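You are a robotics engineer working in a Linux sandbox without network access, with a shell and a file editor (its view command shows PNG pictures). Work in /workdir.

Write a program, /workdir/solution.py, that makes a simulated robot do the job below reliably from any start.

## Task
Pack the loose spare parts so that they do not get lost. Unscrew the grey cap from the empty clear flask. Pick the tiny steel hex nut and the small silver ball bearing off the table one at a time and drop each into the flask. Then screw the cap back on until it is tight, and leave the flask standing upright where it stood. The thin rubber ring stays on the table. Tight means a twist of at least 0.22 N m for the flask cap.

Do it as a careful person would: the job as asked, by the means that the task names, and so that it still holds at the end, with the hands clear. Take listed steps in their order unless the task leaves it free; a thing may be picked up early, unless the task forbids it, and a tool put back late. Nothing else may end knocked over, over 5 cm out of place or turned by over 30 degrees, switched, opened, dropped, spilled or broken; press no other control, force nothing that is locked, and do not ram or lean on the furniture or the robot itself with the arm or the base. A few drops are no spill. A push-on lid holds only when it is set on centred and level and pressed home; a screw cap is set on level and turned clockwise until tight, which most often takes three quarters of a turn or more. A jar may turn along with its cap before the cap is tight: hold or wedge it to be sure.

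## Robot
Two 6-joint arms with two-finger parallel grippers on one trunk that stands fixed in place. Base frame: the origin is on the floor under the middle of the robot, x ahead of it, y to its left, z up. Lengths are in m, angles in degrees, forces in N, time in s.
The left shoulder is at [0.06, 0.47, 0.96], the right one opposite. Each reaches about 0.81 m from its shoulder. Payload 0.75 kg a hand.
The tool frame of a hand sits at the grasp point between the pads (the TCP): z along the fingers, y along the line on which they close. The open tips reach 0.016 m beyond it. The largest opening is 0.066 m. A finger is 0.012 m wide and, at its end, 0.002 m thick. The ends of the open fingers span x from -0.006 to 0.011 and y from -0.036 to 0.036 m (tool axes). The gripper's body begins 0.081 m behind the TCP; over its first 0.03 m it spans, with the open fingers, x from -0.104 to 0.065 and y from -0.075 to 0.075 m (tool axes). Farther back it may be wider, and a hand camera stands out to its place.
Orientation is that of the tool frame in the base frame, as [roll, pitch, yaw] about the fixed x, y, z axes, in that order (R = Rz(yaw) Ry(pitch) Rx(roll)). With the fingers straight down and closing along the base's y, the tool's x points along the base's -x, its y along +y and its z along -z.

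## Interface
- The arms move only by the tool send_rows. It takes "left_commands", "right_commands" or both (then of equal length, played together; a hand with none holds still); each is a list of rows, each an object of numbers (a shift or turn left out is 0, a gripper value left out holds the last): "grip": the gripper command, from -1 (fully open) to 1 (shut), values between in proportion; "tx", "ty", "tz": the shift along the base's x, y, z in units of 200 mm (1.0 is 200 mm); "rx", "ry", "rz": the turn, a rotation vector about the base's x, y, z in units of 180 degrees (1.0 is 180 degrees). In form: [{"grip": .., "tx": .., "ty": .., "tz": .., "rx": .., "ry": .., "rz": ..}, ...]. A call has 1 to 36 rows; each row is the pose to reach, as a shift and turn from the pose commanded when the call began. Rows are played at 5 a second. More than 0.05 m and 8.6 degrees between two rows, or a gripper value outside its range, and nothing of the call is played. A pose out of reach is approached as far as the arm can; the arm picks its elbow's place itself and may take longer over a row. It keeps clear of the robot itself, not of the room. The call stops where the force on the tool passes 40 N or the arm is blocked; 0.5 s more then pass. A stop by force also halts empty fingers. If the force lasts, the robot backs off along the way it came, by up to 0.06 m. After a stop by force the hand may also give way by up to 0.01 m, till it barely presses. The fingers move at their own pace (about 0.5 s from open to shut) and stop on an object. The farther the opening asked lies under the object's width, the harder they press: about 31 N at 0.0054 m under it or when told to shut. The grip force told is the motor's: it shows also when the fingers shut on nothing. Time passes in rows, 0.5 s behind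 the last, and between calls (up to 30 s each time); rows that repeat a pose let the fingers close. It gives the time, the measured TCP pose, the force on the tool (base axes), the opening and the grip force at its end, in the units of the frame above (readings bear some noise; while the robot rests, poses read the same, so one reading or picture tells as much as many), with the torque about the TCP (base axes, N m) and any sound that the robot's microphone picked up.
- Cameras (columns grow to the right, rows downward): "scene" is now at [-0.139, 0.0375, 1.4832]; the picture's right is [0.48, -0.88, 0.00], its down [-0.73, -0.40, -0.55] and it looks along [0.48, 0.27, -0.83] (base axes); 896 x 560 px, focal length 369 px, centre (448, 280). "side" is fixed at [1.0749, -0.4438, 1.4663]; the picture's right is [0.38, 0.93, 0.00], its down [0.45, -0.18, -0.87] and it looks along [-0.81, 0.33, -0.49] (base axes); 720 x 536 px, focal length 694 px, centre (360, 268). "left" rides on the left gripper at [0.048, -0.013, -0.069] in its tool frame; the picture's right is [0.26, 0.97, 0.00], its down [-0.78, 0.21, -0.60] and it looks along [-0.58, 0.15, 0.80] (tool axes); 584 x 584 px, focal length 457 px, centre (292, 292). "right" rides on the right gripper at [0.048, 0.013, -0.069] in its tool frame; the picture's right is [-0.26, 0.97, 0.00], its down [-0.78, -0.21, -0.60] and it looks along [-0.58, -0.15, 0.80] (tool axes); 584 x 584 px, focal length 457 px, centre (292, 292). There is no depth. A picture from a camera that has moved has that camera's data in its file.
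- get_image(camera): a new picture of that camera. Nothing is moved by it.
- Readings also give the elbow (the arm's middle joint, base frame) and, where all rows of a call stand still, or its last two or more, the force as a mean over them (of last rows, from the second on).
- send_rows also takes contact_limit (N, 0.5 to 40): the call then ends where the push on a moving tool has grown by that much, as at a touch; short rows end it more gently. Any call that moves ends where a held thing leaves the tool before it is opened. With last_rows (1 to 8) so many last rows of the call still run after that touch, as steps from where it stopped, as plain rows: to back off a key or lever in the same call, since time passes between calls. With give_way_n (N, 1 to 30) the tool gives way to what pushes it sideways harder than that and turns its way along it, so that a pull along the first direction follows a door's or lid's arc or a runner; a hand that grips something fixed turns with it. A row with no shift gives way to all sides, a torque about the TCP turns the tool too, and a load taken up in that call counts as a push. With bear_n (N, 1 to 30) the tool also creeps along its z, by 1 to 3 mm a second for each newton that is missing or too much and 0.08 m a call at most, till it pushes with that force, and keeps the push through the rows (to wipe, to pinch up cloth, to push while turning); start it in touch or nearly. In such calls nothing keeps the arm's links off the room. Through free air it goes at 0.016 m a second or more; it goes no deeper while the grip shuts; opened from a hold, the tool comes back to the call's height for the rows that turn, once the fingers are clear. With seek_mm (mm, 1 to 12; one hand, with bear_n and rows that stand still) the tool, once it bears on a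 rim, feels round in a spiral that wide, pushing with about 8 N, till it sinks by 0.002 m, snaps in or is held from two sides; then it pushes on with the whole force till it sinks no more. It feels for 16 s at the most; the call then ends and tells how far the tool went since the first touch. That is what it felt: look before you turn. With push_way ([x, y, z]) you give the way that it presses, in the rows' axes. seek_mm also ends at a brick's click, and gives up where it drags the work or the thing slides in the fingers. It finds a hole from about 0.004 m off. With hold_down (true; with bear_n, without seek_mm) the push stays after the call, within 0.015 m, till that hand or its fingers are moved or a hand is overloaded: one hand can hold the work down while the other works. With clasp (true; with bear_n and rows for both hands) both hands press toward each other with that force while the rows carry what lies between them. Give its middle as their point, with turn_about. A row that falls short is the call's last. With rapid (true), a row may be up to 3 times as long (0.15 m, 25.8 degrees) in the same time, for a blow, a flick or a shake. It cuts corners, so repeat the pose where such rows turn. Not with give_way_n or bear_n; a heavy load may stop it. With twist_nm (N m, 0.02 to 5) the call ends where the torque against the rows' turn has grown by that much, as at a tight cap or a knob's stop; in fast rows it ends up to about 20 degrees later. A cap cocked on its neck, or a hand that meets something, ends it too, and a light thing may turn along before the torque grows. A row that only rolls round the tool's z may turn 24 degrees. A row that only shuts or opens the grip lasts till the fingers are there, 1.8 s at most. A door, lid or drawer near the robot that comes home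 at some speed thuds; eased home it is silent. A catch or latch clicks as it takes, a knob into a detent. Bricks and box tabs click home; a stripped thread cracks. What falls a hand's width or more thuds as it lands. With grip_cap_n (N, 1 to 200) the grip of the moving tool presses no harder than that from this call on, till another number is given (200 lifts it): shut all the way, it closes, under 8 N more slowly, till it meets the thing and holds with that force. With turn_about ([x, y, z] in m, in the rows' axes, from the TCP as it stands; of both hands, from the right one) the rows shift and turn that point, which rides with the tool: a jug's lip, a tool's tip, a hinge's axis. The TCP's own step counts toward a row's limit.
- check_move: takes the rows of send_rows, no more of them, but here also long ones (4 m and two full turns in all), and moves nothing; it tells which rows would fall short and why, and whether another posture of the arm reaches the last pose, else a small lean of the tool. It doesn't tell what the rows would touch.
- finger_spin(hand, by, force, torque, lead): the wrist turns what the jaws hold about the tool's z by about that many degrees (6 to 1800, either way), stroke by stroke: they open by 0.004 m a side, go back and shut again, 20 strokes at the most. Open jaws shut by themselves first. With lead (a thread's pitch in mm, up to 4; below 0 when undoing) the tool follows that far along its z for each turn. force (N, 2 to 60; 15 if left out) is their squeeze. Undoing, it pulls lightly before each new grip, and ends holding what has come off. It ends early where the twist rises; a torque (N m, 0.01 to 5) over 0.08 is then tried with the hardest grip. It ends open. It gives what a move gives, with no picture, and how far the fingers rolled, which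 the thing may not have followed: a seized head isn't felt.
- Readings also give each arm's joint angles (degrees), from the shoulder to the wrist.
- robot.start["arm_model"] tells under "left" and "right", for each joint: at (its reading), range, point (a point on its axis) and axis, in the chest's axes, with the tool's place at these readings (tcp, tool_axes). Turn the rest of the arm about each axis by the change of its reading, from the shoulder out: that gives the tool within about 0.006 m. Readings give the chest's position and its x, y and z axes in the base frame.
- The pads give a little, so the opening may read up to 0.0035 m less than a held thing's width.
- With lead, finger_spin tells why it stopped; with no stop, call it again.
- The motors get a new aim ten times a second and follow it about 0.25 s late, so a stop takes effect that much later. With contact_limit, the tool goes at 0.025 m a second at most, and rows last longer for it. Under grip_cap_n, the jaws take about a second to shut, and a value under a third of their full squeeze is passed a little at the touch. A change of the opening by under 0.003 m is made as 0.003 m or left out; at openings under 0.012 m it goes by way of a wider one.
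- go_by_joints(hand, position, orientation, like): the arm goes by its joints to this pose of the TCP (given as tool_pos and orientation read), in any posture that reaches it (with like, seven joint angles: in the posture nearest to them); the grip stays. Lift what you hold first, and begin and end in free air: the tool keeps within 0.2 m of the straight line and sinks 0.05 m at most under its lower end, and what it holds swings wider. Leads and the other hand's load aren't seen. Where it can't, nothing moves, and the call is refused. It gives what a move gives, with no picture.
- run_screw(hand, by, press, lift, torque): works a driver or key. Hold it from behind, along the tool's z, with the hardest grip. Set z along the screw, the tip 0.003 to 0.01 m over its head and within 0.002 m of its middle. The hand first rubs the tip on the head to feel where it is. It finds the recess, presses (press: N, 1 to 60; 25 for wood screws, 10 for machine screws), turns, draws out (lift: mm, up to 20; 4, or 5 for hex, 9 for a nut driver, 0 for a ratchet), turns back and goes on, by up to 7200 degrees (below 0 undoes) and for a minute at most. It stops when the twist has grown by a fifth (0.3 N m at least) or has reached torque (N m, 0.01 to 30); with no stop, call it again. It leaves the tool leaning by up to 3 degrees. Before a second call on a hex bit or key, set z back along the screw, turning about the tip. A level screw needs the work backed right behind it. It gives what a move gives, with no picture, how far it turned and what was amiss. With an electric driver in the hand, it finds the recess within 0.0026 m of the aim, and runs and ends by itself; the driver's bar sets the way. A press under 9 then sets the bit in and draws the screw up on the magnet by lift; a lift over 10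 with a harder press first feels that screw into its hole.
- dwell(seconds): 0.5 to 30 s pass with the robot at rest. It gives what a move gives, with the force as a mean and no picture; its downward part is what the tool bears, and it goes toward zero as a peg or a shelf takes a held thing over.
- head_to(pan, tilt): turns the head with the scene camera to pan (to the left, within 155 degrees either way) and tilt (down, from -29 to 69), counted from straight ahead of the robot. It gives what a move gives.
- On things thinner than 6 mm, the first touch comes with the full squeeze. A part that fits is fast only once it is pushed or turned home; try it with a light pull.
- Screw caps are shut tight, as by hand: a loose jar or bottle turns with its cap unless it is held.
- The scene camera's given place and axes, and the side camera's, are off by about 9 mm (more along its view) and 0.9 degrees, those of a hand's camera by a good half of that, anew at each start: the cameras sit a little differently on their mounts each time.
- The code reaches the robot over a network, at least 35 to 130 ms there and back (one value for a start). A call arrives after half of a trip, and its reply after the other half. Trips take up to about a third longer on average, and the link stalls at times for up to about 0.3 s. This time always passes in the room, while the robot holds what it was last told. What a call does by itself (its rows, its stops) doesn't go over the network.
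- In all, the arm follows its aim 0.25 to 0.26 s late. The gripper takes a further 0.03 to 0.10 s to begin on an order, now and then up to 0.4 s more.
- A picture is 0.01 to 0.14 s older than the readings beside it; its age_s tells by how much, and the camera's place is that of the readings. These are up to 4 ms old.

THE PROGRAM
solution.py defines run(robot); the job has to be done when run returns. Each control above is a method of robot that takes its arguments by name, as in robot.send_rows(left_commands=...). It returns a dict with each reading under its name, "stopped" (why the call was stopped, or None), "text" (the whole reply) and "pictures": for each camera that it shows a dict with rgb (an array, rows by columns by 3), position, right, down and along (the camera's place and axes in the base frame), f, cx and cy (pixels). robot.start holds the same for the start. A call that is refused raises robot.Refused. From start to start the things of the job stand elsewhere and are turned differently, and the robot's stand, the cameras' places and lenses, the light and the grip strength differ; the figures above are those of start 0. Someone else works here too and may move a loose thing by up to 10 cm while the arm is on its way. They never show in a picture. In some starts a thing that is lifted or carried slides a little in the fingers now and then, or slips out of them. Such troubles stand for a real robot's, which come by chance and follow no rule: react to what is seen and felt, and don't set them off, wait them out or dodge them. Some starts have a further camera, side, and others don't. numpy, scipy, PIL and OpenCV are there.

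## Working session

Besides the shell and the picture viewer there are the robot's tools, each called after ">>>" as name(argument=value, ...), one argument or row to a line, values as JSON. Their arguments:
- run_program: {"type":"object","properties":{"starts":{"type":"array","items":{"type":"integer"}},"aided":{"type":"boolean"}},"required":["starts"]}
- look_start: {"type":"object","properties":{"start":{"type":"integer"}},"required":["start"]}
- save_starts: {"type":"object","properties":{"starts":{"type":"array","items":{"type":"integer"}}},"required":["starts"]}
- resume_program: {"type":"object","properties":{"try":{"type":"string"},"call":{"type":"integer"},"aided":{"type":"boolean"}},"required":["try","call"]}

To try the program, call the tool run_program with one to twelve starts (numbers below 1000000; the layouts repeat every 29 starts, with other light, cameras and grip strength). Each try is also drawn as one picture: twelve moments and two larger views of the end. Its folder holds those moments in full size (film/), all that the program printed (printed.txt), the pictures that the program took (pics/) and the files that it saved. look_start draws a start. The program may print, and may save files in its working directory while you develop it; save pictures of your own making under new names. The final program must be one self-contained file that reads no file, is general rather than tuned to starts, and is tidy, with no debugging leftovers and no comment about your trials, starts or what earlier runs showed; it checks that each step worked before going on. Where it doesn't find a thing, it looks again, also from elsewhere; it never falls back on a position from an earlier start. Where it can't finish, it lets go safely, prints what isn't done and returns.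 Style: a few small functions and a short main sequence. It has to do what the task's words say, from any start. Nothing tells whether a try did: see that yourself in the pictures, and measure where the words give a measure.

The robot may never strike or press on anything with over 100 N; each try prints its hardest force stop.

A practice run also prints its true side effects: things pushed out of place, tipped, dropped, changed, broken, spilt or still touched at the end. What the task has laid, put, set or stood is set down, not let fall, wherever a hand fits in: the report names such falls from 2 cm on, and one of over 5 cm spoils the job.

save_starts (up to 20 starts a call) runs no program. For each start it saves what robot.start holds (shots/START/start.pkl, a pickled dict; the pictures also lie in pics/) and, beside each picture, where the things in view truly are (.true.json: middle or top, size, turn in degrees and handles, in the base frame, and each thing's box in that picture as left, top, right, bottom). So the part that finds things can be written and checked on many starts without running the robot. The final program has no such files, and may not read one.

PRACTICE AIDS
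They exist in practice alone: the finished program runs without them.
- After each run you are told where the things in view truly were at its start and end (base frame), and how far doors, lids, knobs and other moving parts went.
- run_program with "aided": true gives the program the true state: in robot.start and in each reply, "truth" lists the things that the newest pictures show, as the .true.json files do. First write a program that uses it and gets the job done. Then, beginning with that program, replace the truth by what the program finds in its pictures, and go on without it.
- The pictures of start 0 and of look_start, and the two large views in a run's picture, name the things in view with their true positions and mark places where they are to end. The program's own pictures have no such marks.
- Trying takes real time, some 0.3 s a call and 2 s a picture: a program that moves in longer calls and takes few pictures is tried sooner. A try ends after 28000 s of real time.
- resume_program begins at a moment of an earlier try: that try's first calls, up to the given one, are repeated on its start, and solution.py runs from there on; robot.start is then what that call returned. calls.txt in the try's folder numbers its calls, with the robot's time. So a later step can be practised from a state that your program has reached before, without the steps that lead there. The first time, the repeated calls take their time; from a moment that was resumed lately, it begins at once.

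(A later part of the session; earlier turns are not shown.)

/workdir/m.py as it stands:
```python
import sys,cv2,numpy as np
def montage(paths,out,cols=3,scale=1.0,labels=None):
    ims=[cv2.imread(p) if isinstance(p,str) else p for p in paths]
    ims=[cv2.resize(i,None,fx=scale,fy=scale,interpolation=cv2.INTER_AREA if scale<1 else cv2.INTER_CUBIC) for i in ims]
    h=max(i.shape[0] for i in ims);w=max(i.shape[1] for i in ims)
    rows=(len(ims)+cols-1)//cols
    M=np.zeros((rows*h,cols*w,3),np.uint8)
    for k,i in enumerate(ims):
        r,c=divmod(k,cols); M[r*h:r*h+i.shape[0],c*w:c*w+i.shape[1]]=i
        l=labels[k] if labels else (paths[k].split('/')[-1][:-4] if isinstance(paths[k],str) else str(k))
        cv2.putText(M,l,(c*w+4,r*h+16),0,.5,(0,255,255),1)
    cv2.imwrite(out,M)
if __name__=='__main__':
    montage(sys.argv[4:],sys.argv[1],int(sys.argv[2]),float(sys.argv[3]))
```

```bash
cd /workdir; sed -n 680,980p solution.py
```

```text
    if not holds(arm):
        raise Trouble(f"the {arm.load.name} is not in the {arm.side} hand")


def close_on(bench, arm, thing, lean):
    for opening in thing.width + 0.003, thing.width - 0.003, 0:
        arm.grip(opening)
    p, rot = arm.pose()
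    arm.load, arm.lean = thing, lean
    arm.point = rot.T @ (bench.spot(thing) + UP * GRASPS[thing].height - p) * [1, 0, 1]
    check_hold(arm)


def take(bench, thing, arm, lean, yaw):
    """Steers the hand to the thing by its camera and closes it. Leaning fingers reach a little further."""
    grasp = GRASPS[thing]
    point = grasp.point + 0.004 * np.sin(lean) * np.array([np.cos(lean), 0, -np.sin(lean)])

    def goal(back):
        return pose_for(arm, bench.spot(thing) + UP * grasp.height, point + UP * back, lean, yaw)

    far, near = grasp.backs
    bench.travel(arm, goal(far), grasp.opening)
    view = bench.sight(arm, thing)
    if thing is NUT:
        square = yaw + askew(view, bench.spot(NUT), arm.pose()[1][:, 1])
        with contextlib.suppress(Trouble):
            yaw = bench.plan(NUT, bench.spot(NUT), [arm], [lean], [square])[2]
    arm.line(*arm.pose(goal(near)), rest=2)
    if thing is not NUT or lean < 0.8:   # seen from that low, the nut's distance does not show
        bench.sight(arm, thing)
    arm.settle(*arm.pose(goal(near)), within=0.0015)
    arm.line(*arm.pose(goal(0)), step=0.006)
    if thing is CAP:
        arm.settle(*arm.pose(goal(0)))
    close_on(bench, arm, thing, lean)


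def back_off(arm, distance):
    shift(arm, -arm.pose()[1][:, 2] * distance, step=0.01, rest=2)


def let_go(arm):
    """Opens the hand and backs it away along its fingers."""
    arm.grip(GRASPS[arm.load].opening if arm.load else max(arm.width, 0.02))
    arm.load = None
    p, rot = arm.pose()
    if p[2] < TABLE + 0.22:
        with contextlib.suppress(Trouble):
            back_off(arm, 0.04 if rot[2, 2] < -0.3 else 0.06)


def withdraw(bench, arm):
    let_go(arm)
    bench.travel(arm, PARK, FULL_OPEN)


def set_down(arm, p, rot, **limits):
    """Lowers the hand a little past the pose in which its load stands on the table. Tells how far over that it ends."""
    for _ in range(2):
        if arm.pose()[0][2] > p[2] + 0.002:
            arm.line(p - UP * 0.003, rot, step=0.004, **limits)
    check_hold(arm)
    return arm.pose()[0][2] - p[2]


def put_down(bench, arm):
    """Sets what the hand holds on its spot on the table."""
    spot = bench.spot(arm.load)
    _, lean, yaw = bench.plan(arm.load, spot, [arm], [arm.lean])
    bench.travel(arm, pose_for(arm, spot + UP * 0.03, arm.point, lean, yaw))
    set_down(arm, *arm.pose(pose_for(arm, spot, arm.point, lean, yaw)), contact_limit=20)


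def carry(bench, holder, place):
    """Carries the flask low over the table and stands it on the place."""
    spot, grasp = np.r_[place[:2], bench.spot(FLASK)[2]], GRASPS[FLASK]
    if apart(spot, bench.spot(FLASK)) > 0.008:
        p, rot = holder.pose(pose_for(holder, spot + UP * grasp.height, holder.point, SIDEWAYS, 0))
        shift(holder, UP * 0.016, step=0.005)
        holder.line(p + UP * 0.016, rot)
        slid = set_down(holder, p, rot)
        p, rot = holder.pose()
        bench.note(FLASK, np.r_[(p + rot @ holder.point)[:2], spot[2]])
        if slid > 0.006:
            shift(holder, UP * 1.5 * slid)   # takes the pressure off before the fingers open
            holder.grip(FULL_OPEN)
            take(bench, FLASK, holder, SIDEWAYS, 0)


def hold_flask(bench, reach=0.47):
    """One arm takes the flask to where the other can work on it. Gives both arms."""
    holder, place = bench.station(reach)
    take(bench, FLASK, holder, SIDEWAYS, 0)
    if bench.home is None:
        bench.home = bench.spot(FLASK)
    carry(bench, holder, place)
    return holder, bench.rig.other(holder)


def roll(arm, angle, **options):
    """Turns the hand about its fingers, as far as its range allows: an angle over 0 shuts a cap."""
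    end = np.clip(arm.q[5] + angle * arm.sense, -STROKE, STROKE)
    return arm.follow([np.r_[arm.q[:5], end]], **options)


def regrip(arm, way):
    """Takes the cap anew, ready for a full stroke that way."""
    arm.grip(FULL_OPEN)
    roll(arm, -way * 2 * STROKE)
    arm.grip(0)
    check_hold(arm)


def unscrew(holder, worker):
    """Turns the cap until it comes up without the flask."""
    roll(worker, -0.7, pace=0.5)
    if worker.twist > FIRM:
        raise Trouble("the flask turns along with its cap")
    for _ in range(4):
        roll(worker, -2 * STROKE, pace=0.8)
        low, held = worker.pose()[0], holder.pose()[0]
        shift(worker, UP * 0.018, step=0.004)
        if worker.pose()[0][2] > low[2] + 0.011 and holder.pose()[0][2] < held[2] + 0.002:
            return
        worker.line(low)
        regrip(worker, -1)
    raise Trouble("the cap does not come off")


def sight_held_cap(bench, arm):
    """Measures where the cap's foot is in the fingers, and the lean that levels it: it may have slid or swung."""
    view, (p, rot) = bench.rig.look(arm), arm.pose()
    view.fingers = []
    spot, score = max((pinpoint(view, CAP, p + rot @ arm.point - UP * slide) for slide in (0, 0.01)), key=lambda fit: fit[1])
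    if score < 0.3:
        raise Trouble("the cap is askew in the fingers")
    grid, feet = Grid(spot, 0.035, 0.0003), spot + np.linspace(-0.006, 0.006, 41)[:, None] * rot[:, 0]
    foot = feet[grid.sample(likeness(view, CAP._replace(level=0), grid)[0], feet).argmax()]
    axis = rot.T @ (foot - spot - UP * CAP.height)
    arm.point, arm.lean = rot.T @ (foot - p), np.arctan2(axis[0], axis[2])


def seat_cap(bench, worker):
    """Lowers the cap over the flask's neck; where it meets the rim instead, lifts it and tries a little aside."""
    def goal(gap, aside=0):
        return pose_for(worker, bench.spot(FLASK) + UP * (RIM + gap) + aside, worker.point, worker.lean, WOUND)

    def sinks(gap, aside):
        p, rot = worker.pose(goal(gap, aside))
        worker.line(p, rot, step=0.003)
        return worker.pose()[0][2] < p[2] + 0.005

    bench.travel(worker, goal(0.03))
    for aside in ASIDES:
        for gap in 0.015, 0.005:
            check_hold(worker)
            sight_held_cap(bench, worker)
            bench.sight(worker, FLASK)
            worker.line(*worker.pose(goal(gap, aside)), rest=2)
        worker.settle(*worker.pose(goal(0.004, aside)), within=0.0007)
        if sinks(-0.009, aside) and sinks(SEAT - RIM + 0.003, aside):
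            return
        worker.line(*worker.pose(goal(0.02)), step=0.005, rest=2)
    raise Trouble("the cap does not go on the neck")


def tighten(worker):
    """Turns the cap briskly until it resists, then in nudges until it resists firmly."""
    shift(worker, -UP * 0.003)
    resists, firm = False, 0
    for _ in range(50):
        if worker.q[5] * worker.sense > STROKE - 0.05:
            regrip(worker, 1)
        if resists:
            roll(worker, 0.05)
            resists, firm = -worker.twist > 0.2, firm + 1 if -worker.twist > FIRM else 0
            if firm == 3 or -worker.twist > 1.5 * FIRM:
                return
        else:
            resists = roll(worker, 0.9, pace=0.5, twist_nm=0.2) or -worker.twist > 0.17
    raise Trouble("the cap does not get tight")


# ---------------------------------------------------------------- the job

def open_flask(bench):
    if bench.capped:
        holder, worker = hold_flask(bench)
        take(bench, CAP, worker, 0, -WOUND)
        unscrew(holder, worker)
        bench.capped = False
        bench.note(CAP, bench.cap_place(worker))
        back_off(worker, 0.035)
        put_down(bench, worker)
        withdraw(bench, worker)
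        withdraw(bench, holder)


def bring_over_mouth(bench, arm):
    """Lifts the part in the hand and holds it just over the flask's mouth."""
    back_off(arm, 0.035)
    check_hold(arm)
    mouth = bench.spot(FLASK) + UP * RIM
    _, lean, yaw = bench.plan(arm.load, mouth + UP * 0.02, [arm], LEANS[:-1], backs=[0.06], ignored=[FLASK])
    over = RIM + 0.007 + arm.load.width / 2 * np.sin(abs(lean - arm.lean))

    def goal(height, back=0):
        return pose_for(arm, bench.spot(FLASK) + UP * height, arm.point + UP * back, lean, yaw)

    bench.travel(arm, goal(FLASK.level, 0.11))
    bench.sight(arm, FLASK)
    arm.line(*arm.pose(goal(FLASK.level, 0.08)), rest=2)
    bench.sight(arm, FLASK)
    arm.line(*arm.pose(goal(over + 0.006)))
    arm.settle(*arm.pose(goal(over)))


def pack(bench, part):
    """Drops the part into the flask, and sees that it then lies on the flask's floor."""
    if bench.capped:
        raise Trouble("the flask is shut")
    if apart(bench.spot(part), bench.spot(FLASK)) < 0.11:
        withdraw(bench, hold_flask(bench, reach=0.64)[0])   # makes room for the hand
    before, (arm, lean, yaw) = bench.rig.look(), bench.plan(part, bench.spot(part), bench.rig.arms)
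    take(bench, part, arm, lean, yaw)
    try:
        bring_over_mouth(bench, arm)
    except Trouble:
        if holds(arm):
            raise
        print(f"the {part.name} slipped out of the fingers")   # it may have fallen into the flask all the same
    withdraw(bench, arm)
    if darkening(before, bench.rig.look(), bench.spot(FLASK), part) < 0.085:
        raise Trouble(f"the {part.name} is not seen in the flask")
    bench.packed.add(part)
    del bench.spots[part]


def close_flask(bench):
    holder, worker = hold_flask(bench)
    if not bench.capped:
        take(bench, CAP, *bench.plan(CAP, bench.spot(CAP), [worker], [0]))
        back_off(worker, 0.03)
        seat_cap(bench, worker)
        bench.capped = True
        bench.note(FLASK, bench.spot(FLASK))
        let_go(worker)
    take(bench, CAP, worker, 0, WOUND)
    tighten(worker)
    withdraw(bench, worker)


def bring_home(bench):
    """Stands the flask where it first stood, and sees that it stays there with the hand open."""
    holder = next((arm for arm in bench.rig.arms if arm.load is FLASK), None)
    if holder is None:
        holder = bench.station(np.inf)[0]
        take(bench, FLASK, holder, SIDEWAYS, 0)
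    carry(bench, holder, bench.home)
    let_go(holder)
    bench.sight(holder, FLASK)
    bench.travel(holder, PARK)
    if apart(bench.spot(FLASK), bench.home) > 0.02:
        raise Trouble("the flask is not at its place")


def recover(bench):
    """Sets down what the hands hold and parks the arms, the one that may hold the flask last."""
    for arm in sorted(bench.rig.arms, key=lambda arm: arm.load is FLASK):
        if holds(arm) and arm.load is not FLASK and not (arm.load is CAP and bench.capped):
            put_down(bench, arm)
        withdraw(bench, arm)


def attempt(bench, step, *things):
    """Does a step; when it goes wrong, clears the hands, looks at everything anew and tries again."""
    for _ in range(6):
        try:
            if bench.unsure:
                recover(bench)
                bench.survey()
            step(bench, *things)
            return True
        except Trouble as trouble:
            print(f"{trouble}; looking again")
            bench.unsure = True
    return False


def run(robot):
    bench = Bench(Rig(robot))
    steps = {"unscrew the cap": [open_flask], "pack the nut": [pack, NUT], "pack the bearing": [pack, BEARING],
             "screw the cap on tight": [close_flask], "stand the flask at its place": [bring_home]}
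    undone = [name for name, step in steps.items() if not attempt(bench, *step)]
    if bench.unsure:
        with contextlib.suppress(Trouble):
            recover(bench)
    print("Not done: " + ", ".join(undone) if undone else "The job is done.")
```

```bash
cd /workdir; sed -n 40,130p runs/034_start2918/calls.txt | tr '\n' ';'; echo; ls runs/034_start2918/pics/*.png | xargs -n1 basename | tr '\n' ' '; cat build.sh; ls dev
```

```text
40 62.1 s send_rows;41 76.0 s get_image;42 82.2 s send_rows;43 82.3 s get_image;44 85.3 s send_rows;45 85.5 s get_image;46 87.3 s send_rows;47 89.7 s send_rows;48 91.4 s send_rows;49 93.2 s send_rows;50 98.5 s send_rows;51 99.7 s head_to;52 99.8 s get_image;53 102.5 s send_rows;54 102.6 s get_image;55 105.2 s send_rows;56 105.4 s get_image;57 109.4 s send_rows;58 109.5 s get_image;59 111.6 s send_rows;60 111.8 s get_image;61 115.4 s send_rows;62 115.5 s get_image;63 117.7 s send_rows;64 117.8 s get_image;65 120.7 s send_rows;66 120.8 s get_image;67 123.8 s send_rows;68 124.0 s get_image;69 125.8 s send_rows;70 128.4 s send_rows;71 128.6 s get_image;72 131.2 s send_rows;73 131.3 s get_image;74 135.4 s send_rows;75 135.5 s get_image;76 137.5 s send_rows;77 137.7 s get_image;78 141.3 s send_rows;79 141.4 s get_image;80 143.6 s send_rows;81 143.7 s get_image;82 146.6 s send_rows;83 146.7 s get_image;84 149.7 s send_rows;85 149.9 s get_image;86 151.7 s send_rows;87 159.7 s send_rows;88 162.2 s send_rows;89 163.8 s send_rows;90 166.2 s send_rows;91 167.6 s head_to;92 167.7 s get_image;93 170.2 s send_rows;94 170.3 s get_image;95 173.1 s send_rows;96 173.2 s get_image;97 177.3 s send_rows;98 177.4 s get_image;99 179.5 s send_rows;100 179.6 s get_image;101 183.3 s send_rows;102 183.4 s get_image;103 185.4 s send_rows;104 185.6 s get_image;105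 188.2 s send_rows;106 188.4 s get_image;107 191.5 s send_rows;108 191.6 s get_image;109 193.6 s send_rows;110 196.2 s send_rows;111 196.3 s get_image;112 199.0 s send_rows;113 199.1 s get_image;114 203.4 s send_rows;115 203.5 s get_image;116 205.5 s send_rows;117 205.7 s get_image;118 209.3 s send_rows;119 209.4 s get_image;120 211.6 s send_rows;121 211.7 s get_image;122 214.5 s send_rows;123 214.7 s get_image;124 217.7 s send_rows;125 217.8 s get_image;126 219.9 s send_rows;127 228.4 s send_rows;128 230.8 s send_rows;129 232.5 s send_rows;130 234.9 s send_rows;
000_left.png 000_right.png 000_scene.png 000_side.png 008_scene.png 010_left.png 013_left.png 015_left.png 018_left.png 020_left.png 023_left.png 025_left.png 028_left.png 031_right.png 034_right.png 036_right.png 039_right.png 041_right.png 044_right.png 046_right.png 049_right.png 051_scene.png 054_right.png 056_right.png 066_scene.png 068_left.png 071_left.png 073_left.png 076_left.png 078_left.png 081_left.png 083_left.png 085_left.png 089_right.png 092_right.png 094_right.png 096_right.png 099_right.png 101_right.png 103_right.png 106_right.png 114_scene.png 116_left.png 118_left.png 121_left.png 123_left.png 125_left.png 127_left.png 130_left.png 132_left.png 135_right.png 138_right.png 140_right.png 142_right.png 144_right.png 147_right.png 149_right.png 151_right.png 159_scene.png 161_left.png 163_left.png 165_left.png 167_left.png 170_left.png 172_left.png 174_left.png 176_left.png 179_right.png 182_right.png 184_right.png 186_right.png 188_right.png 190_right.png 193_right.png 195_right.png 197_scene.png 199_right.png 201_right.png 215_scene.png 217_left.png 219_left.png 221_left.png 223_left.png 225_left.png 228_left.png 230_left.png 232_left.png 235_right.png 237_right.png 239_right.png 242_right.png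 244_right.png 246_right.png 248_right.png 250_right.png 258_scene.png 260_left.png 262_left.png 264_left.png 266_left.png 268_left.png 270_left.png 272_left.png 275_left.png 278_right.png 280_right.png 282_right.png 284_right.png 286_right.png 288_right.png 291_right.png 293_right.png 300_scene.png 302_left.png 304_left.png 306_left.png 308_left.png 310_left.png 312_left.png 314_left.png 316_left.png 320_right.png 322_right.png 324_right.png 326_right.png 328_right.png 330_right.png 332_right.png 334_right.png 336_scene.png 338_left.png 340_left.png 349_left.png 351_left.png 358_scene.png 364_scene.png 366_left.png 368_left.png 370_left.png 372_left.png 374_left.png 376_left.png 378_left.png 380_left.png 383_right.png 386_right.png 388_right.png 390_right.png 392_right.png 394_right.png 396_right.png 398_right.png 406_scene.png 408_left.png 410_left.png 412_left.png 414_left.png 416_left.png 418_left.png 420_left.png 422_left.png 425_right.png 427_right.png 430_right.png 432_right.png 434_right.png 436_right.png 438_right.png 440_right.png 447_scene.png 449_left.png 451_left.png 453_left.png 455_left.png 457_left.png 459_left.png 461_left.png 463_left.png 466_right.png 468_right.png 470_right.png 473_right.png 475_right.png 477_right.png 479_right.png 481_right.png 488_scene.png 490_left.png 492_left.png 494_left.png 496_left.png 498_left.png 500_left.png 502_left.png 504_left.png 507_right.png 509_right.png 511_right.png 513_right.png 516_right.png 518_right.png 520_right.png 522_right.png 529_scene.png 531_left.png 533_left.png 535_left.png 537_left.png 539_left.png 541_left.png 543_left.png 545_left.png 548_right.png 550_right.png 552_right.png 554_right.png 556_right.png 558_right.png 561_right.png 563_right.png 570_scene.png 572_left.png 574_left.png 576_left.png 578_left.png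 580_left.png 582_left.png 584_left.png 586_left.png 589_right.png 591_right.png 593_right.png 595_right.png 597_right.png 599_right.png 601_right.png 604_right.png 609_right.png 611_right.png 626_scene.png 628_left.png 630_left.png 632_left.png 634_left.png 636_left.png 638_left.png 640_left.png 642_left.png 645_right.png 647_right.png 649_right.png 651_right.png 653_right.png 655_right.png 657_right.png 659_right.png 663_right.png 665_right.png 672_left.png 674_left.png 697_right.png #!/bin/sh
# ./build.sh [final | extra.py]
cd /workdir
if [ "$1" = final ]; then cat dev/p[0-9]_*.py > solution.py; else cat dev/p[0-9]_*.py dev/trailer.py $1 > solution.py; fi
python3 -m py_compile solution.py && wc -l solution.py
__pycache__
ba.py
ba2.py
ba3.py
ba4.py
cal.py
cal2.py
chk.py
crops.py
design.py
fr.py
fr2.py
kin.py
metric.py
mkobs.py
motion.py
off.py
off2.py
p1_motion.py
p2_vision.py
p3_cal.py
p4_bench.py
p5_job.py
pics.py
sub.py
t1.py
t10.py
t11.py
t12.py
t13.py
t14.py
t15.py
t16.py
t17.py
t18.py
t19.py
t2.py
t20.py
t21.py
t22.py
t23.py
t24.py
t25.py
t26.py
t27.py
t28.py
t29.py
t3.py
t30.py
t31.py
t4.py
t5.py
t6.py
t7.py
t8.py
t9.py
tracks.py
trailer.py
util.py
vision.py
x1.py
x2.py
```

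```bash
cd /workdir; cat dev/off2.py; echo ------; cat dev/t31.py; echo ------; cat dev/trailer.py; echo -----; cat dev/sub.py; cat sum.sh; cat runs/034_start2918/pics/010_left.json; nproc; ls runs | sed 's/_.*//' | uniq -c | tr '\n' ' '
```

```text
import sys,pickle,types,glob,time; sys.path.insert(0,'/workdir'); from m import montage
exec(''.join(open(f).read() for f in sorted(glob.glob('/workdir/dev/p[0-9]_*.py'))))
np.set_printoptions(precision=4,suppress=True,linewidth=200)
NAMES={'flask':'water flask','cap':'flask cap','bearing':'small ball bearing','nut':'steel nut','ring':'o-ring'}
def load(run,cal=None):
    L=pickle.load(open(run+'/log.pkl','rb')); rig=Rig(types.SimpleNamespace(start=L[0][2])); A={a.side:a for a in rig.arms}
    try: rig.errors[:]=np.load((cal or run)+'/errors.npy')
    except FileNotFoundError: pass
    V=[]
    for i,(n,k,o) in enumerate(L):
        if 'left_tool_pos' in o:
            for a in rig.arms: a.read(o)
        for c,p in o.get('pictures',{}).items():
            if p['rgb'].ndim<3: p['rgb']=cv2.imdecode(p['rgb'],1)
            v=View(p,A[c].errors if c in SIDES else rig.errors[24:],A.get(c)); v.cam=c; v.call=i; v.truth={t['name']:t for t in o.get('truth',[])}; V.append(v)
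    return rig,V,L
------
exec(open('dev/off2.py').read())
import json,collections
rig,V,L=load('runs/010_start4'); rig.errors[:]=0
h=rig.arms[0]
for d in np.arange(.36,.86,.03):
    p=h.shoulder+d*np.array([.6,-.8,0]); p[2]=.887
    print('%.2f'%d,[None if q is None else np.degrees(q[[2,4]]).round().tolist() for q in [h.posture(p,GRASPS[FLASK].point+UP*k,SIDEWAYS,0) for k in (.1,0)]],end='; ')
print()
lay=[]
for s in range(29):
    T={}
    for f in glob.glob(f'shots/{s}/pics/*.true.json'): T.update({t['name']:t for t in json.load(open(f))['things']})
    bins=[t for k,t in T.items() if 'bin' in k]; bx,by=(bins[0]['centre'][:2] if bins else (.8,.25))
    lay.append((bx,by,{th:np.array(T[NAMES[th.name]]['centre'][:2])-[bx,by] for th in (FLASK,BEARING,NUT,RING) if NAMES[th.name] in T}))
print('bins',np.min([l[:2] for l in lay],0),np.max([l[:2] for l in lay],0))
for th in FLASK,BEARING,NUT: v=np.array([l[2][th] for l in lay if th in l[2]]); print(th.name,v.min(0),v.max(0))
rng=np.random.default_rng(2); C=collections.Counter()
for s in range(120):
    for a in rig.arms: a.q=PARK
    bx,by=rng.uniform(np.min([l[:2] for l in lay],0),np.max([l[:2] for l in lay],0)); b=Bench(rig); P=b.grid.points; front=bx-.55
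    bare=np.uint8((P[...,0]>front)&(P[...,0]<front+.7)&(abs(P[...,1]-(by-.2))<.44)&~((P[...,0]>bx-.12)&(P[...,1]>by-.09)))
    b.margin,b.stored=(cv2.distanceTransform(m,cv2.DIST_L2,5)*.005 for m in(bare,bare|(P[...,0]<front+.2)))
    for th in FLASK,BEARING,NUT:
        v=np.array([l[2][th] for l in lay if th in l[2]])
        while True:
            p=np.r_[rng.uniform(v.min(0),v.max(0))+[bx,by],.8]
            if all(apart(p,o)>.06 for o in b.spots.values()): break
        b.note(th,p)
    S={t.name:p[:2].round(2).tolist() for t,p in b.spots.items() if t is not CAP}
    try:
        F=b.spot(FLASK); h,place=b.station(.47); w=rig.other(h); b.home=F
        for k in .1,0: pose_for(h,F+UP*.087,GRASPS[FLASK].point+UP*k,SIDEWAYS,0)
        b.note(FLASK,place); b.capped=False; h.q=pose_for(h,place+UP*.087,np.zeros(3),SIDEWAYS,0); w.q=pose_for(w,place+UP*.2,np.zeros(3),0,-WOUND); c=b.cap_place(w); b.note(CAP,c); b.plan(CAP,c,[w],[0]); h.q=w.q=PARK
        for th in NUT,BEARING:
            p=b.spot(th)
            if apart(p,b.spot(FLASK))<.11:
                h2,p2=b.station(.64); pose_for(h2,b.spot(FLASK)+UP*.087,UP*.1,SIDEWAYS,0); pose_for(h2,p2+UP*.087,UP*0,SIDEWAYS,0); b.note(FLASK,p2); C['moved']+=1
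            a,l,y=b.plan(th,p,rig.arms); b.plan(th,b.spot(FLASK)+UP*.194,[a],LEANS[:-1],backs=[.06],ignored=[FLASK]); C[th.name,int(np.degrees(l).round())]+=1; del b.spots[th]
        h,place=b.station(.47); w=rig.other(h); pose_for(h,b.spot(FLASK)+UP*.087,UP*.1,SIDEWAYS,0); h.q=pose_for(h,place+UP*.087,np.zeros(3),SIDEWAYS,0); b.note(FLASK,place); b.plan(CAP,c,[w],[0]); pose_for(w,place+UP*.235,np.zeros(3),0,WOUND); pose_for(h,F+UP*.087,UP*0,SIDEWAYS,0)
    except Trouble as e: print(s,S,e,flush=True); C['fail']+=1
print(sorted(C.items(),key=str))
------


# ======== development logging (not part of the final program)
import pickle as _pickle, traceback as _tb, time as _time
np.set_printoptions(precision=4, suppress=True, linewidth=200)
_LOG = []; _STATES = {}; _RUN = run; _T = {}; _B = []
_N = {'flask': 'water flask', 'cap': 'flask cap', 'bearing': 'small ball bearing', 'nut': 'steel nut', 'ring': 'o-ring'}
class _Log:
    def __init__(s, robot): s.r = robot; s.start = robot.start; s.Refused = robot.Refused; _LOG.append(('start', {}, robot.start))
    def __getattr__(s, n):
        f = getattr(s.r, n)
        def g(**k):
            o = f(**k); _LOG.append((n, k, o))
            _T.update({t['name']: t for t in o.get('truth', [])})
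            if _B: b = _B[0]; _STATES[len(_LOG) - 1] = dict(spots={t.name: p for t, p in b.spots.items()}, packed=[t.name for t in b.packed], capped=b.capped, home=b.home,
                arms=[(a.load and a.load.name, getattr(a, 'lean', 0), getattr(a, 'point', None)) for a in b.rig.arms])
            if o.get('stopped'): _p('  STOP', o['stopped'])
            if 'out of reach' in o.get('text', ''): _p('  SHORT', o['text'][o['text'].index('out of reach'):][:160].split('\n')[0])
            if 'heard' in o.get('text', ''): _p('  ', o['text'][o['text'].index('heard'):][:60].split('\n')[0])
            return o
        return g
_F = open('log.txt', 'w')
def _p(*a): print(len(_LOG) - 1, *a, flush=True, file=_F)
def _true(thing):
    t = _T.get(_N[thing.name]); return None if t is None else np.r_[t['centre'][:2], t['foot_top_z'][0]]
def _off(thing, p):
    t = _true(thing); return '' if t is None else 'off %s tilt %s' % (((p - t) * 1e3).round(1), _T[_N[thing.name]]['tilt'])
def _arm(a): return '%s %s w %.4f F %s tw %.2f q7 %.0f' % (a.side[0], a.pose()[0], a.width, a.force, a.twist, np.degrees(a.q[5]))
def _wrap(owner, name, after=None, before=None):
    get = (lambda: owner[name]) if isinstance(owner, dict) else (lambda: getattr(owner, name))
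    try: f = get()
    except (KeyError, AttributeError): return
    def g(*a, **k):
        if before: before(*a, **k)
        r = f(*a, **k)
        if after: after(r, *a, **k)
        return r
    g.__name__ = name
    owner.__setitem__(name, g) if isinstance(owner, dict) else setattr(owner, name, g)
_G = globals()
_wrap(Bench, '__init__', lambda r, b, *a: _B.append(b))
_wrap(_G, 'calibrate', lambda r, rig, v: np.save('errors.npy', rig.errors))
_wrap(_G, 'search', lambda r, v, t, *a: len(v) > 1 and _p('search', t.name, r[0], '%.2f' % r[1], _off(t, r[0])))
_wrap(_G, 'pinpoint', lambda r, v, t, *a, **k: _p('  pin', v.arm.side[0], t.name, r[0], '%.2f' % r[1], _off(t, r[0])))
_wrap(_G, 'askew', lambda r, *a: _p('  askew %.0f' % np.degrees(r)))
_wrap(_G, 'darkening', lambda r, *a: _p('  change %.3f' % r))
_wrap(_G, 'sight_held_cap', lambda r, b, a: _p('  held', (a.point * 1e3).round(1), 'lean %.1f' % np.degrees(a.lean)))
_wrap(_G, 'set_down', lambda r, *a, **k: _p('  set_down %.1f' % (r * 1e3)))
_wrap(_G, 'tighten', lambda r, a: _p('  tight', _arm(a)))
_wrap(Bench, 'plan', lambda r, b, t, *a, **k: _p('plan', t.name, r[0].side, np.degrees(r[1:]).round()))
_wrap(Bench, 'station', lambda r, b, *a: _p('station', r[0].side, r[1]))
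_wrap(Arm, 'grip', lambda r, a, o: _p('  grip %.3f' % o, _arm(a)))
_wrap(Arm, 'line', lambda r, a, p, *x, **k: _p('  line', ((a.pose()[0] - p) * 1e3).round(1), _arm(a)))
_wrap(Arm, 'settle', lambda r, a, p, *x, **k: _p('  settle', ((a.pose()[0] - p) * 1e3).round(1)))
_wrap(_G, 'roll', lambda r, a, *x, **k: _p('  roll', r, _arm(a)))
for _n in 'open_flask pack close_flask bring_home recover put_down carry withdraw'.split():
    _wrap(_G, _n, before=lambda *a, _n=_n, **k: _p('==' + _n, *[getattr(x, 'name', getattr(x, 'side', '')) for x in a[1:]]))
_wrap(Trouble, '__init__', lambda r, t, *a: _p('!! TROUBLE', *a))
def run(robot):
    try: (_G.get('_MAIN') or _RUN)(_Log(robot))
    except Exception: _tb.print_exc(file=__import__('sys').stdout)
    finally:
        _p('end; sim time', [o['time'] for n, k, o in _LOG if 'time' in o][-1], 'cpu %.0f' % _time.process_time())
        for n, k, o in _LOG:
            for c in o.get('pictures', {}).values(): c['rgb'] = cv2.imencode('.png', np.ascontiguousarray(c['rgb']))[1] if _G.get('_KEEP', 1) else None
        _pickle.dump(_LOG, open('log.pkl', 'wb'))
        if _B: _pickle.dump((_STATES, _B[0].margin, _B[0].stored), open('states.pkl', 'wb'))
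def _resume(robot, folder, call):
    if 'arm_model' not in robot.start: robot.start['arm_model'] = _pickle.load(open(folder + '/log.pkl', 'rb'))[0][2]['arm_model']
    b = Bench(Rig(robot)); b.rig.errors[:] = np.load(folder + '/errors.npy'); np.save('errors.npy', b.rig.errors)
    S, b.margin, b.stored = _pickle.load(open(folder + '/states.pkl', 'rb')); S = S[call + 1]; TH = {t.name: t for t in (FLASK, CAP, BEARING, NUT, RING)}
    b.spots = {TH[k]: v for k, v in S['spots'].items()}; b.packed = {TH[k] for k in S['packed']}; b.capped, b.home = S['capped'], S['home']; b.unsure = False
    for a, (l, lean, point) in zip(b.rig.arms, S['arms']): a.load, a.lean, a.point = TH.get(l), lean, point
    return b
-----
def sub(f,*pairs):
    f='/workdir/dev/'+f; s=open(f).read()
    for a,b in zip(pairs[::2],pairs[1::2]):
        assert s.count(a)==1,(f,a,s.count(a)); s=s.replace(a,b)
    open(f,'w').write(s)
def between(f,a,b,new):
    f='/workdir/dev/'+f; s=open(f).read(); i=s.index(a); j=s.index(b,i) if b else len(s)
    open(f,'w').write(s[:i]+new+s[j:])
#!/bin/sh
for r in runs/$1_start*; do printf "%s: " ${r#runs/}; grep -E "TROUBLE|SHORT|change |STOP|  tight|set_down|Error|Traceback" $r/log.txt | grep -vE "torque grew|as was asked|STOP" | sed 's/the commanded pose.*//; s/(the readings.*//; s/tight.*tw/tw/; s/ q7.*//; s/!! TROUBLE/!!/; s/set_down/sd/; s/change/ch/; s/was stopped in//; s/the force on the tool passed its limit at//' | cut -c1-110 | tr '\n' ';' | sed 's/  */ /g'; echo; done
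{"position": [0.3325, 0.3574, 1.121], "right": [-0.4482, 0.6307, -0.6336], "down": [0.1948, 0.7606, 0.6194], "along": [0.8725, 0.1542, -0.4637], "f": 456.9, "cx": 292.0, "cy": 292.0, "age_s": 0.046}2
      1 003       2 004       1 005       1 006       1 007       1 008       1 009       6 010       2 011       2 012       1 013       1 014       1 015       4 016       1 017       1 018       6 019       1 020      12 021      12 022       1 023       8 024      12 025       1 026      12 027      12 028      12 029      12 030       6 031      12 032      12 033       5 034 
```

```bash
cd /workdir; python3 m.py s2918.png 6 0.42 $(ls runs/034_start2918/pics/*.png | sed -n '6,21p')
```

```text
(no output)
```

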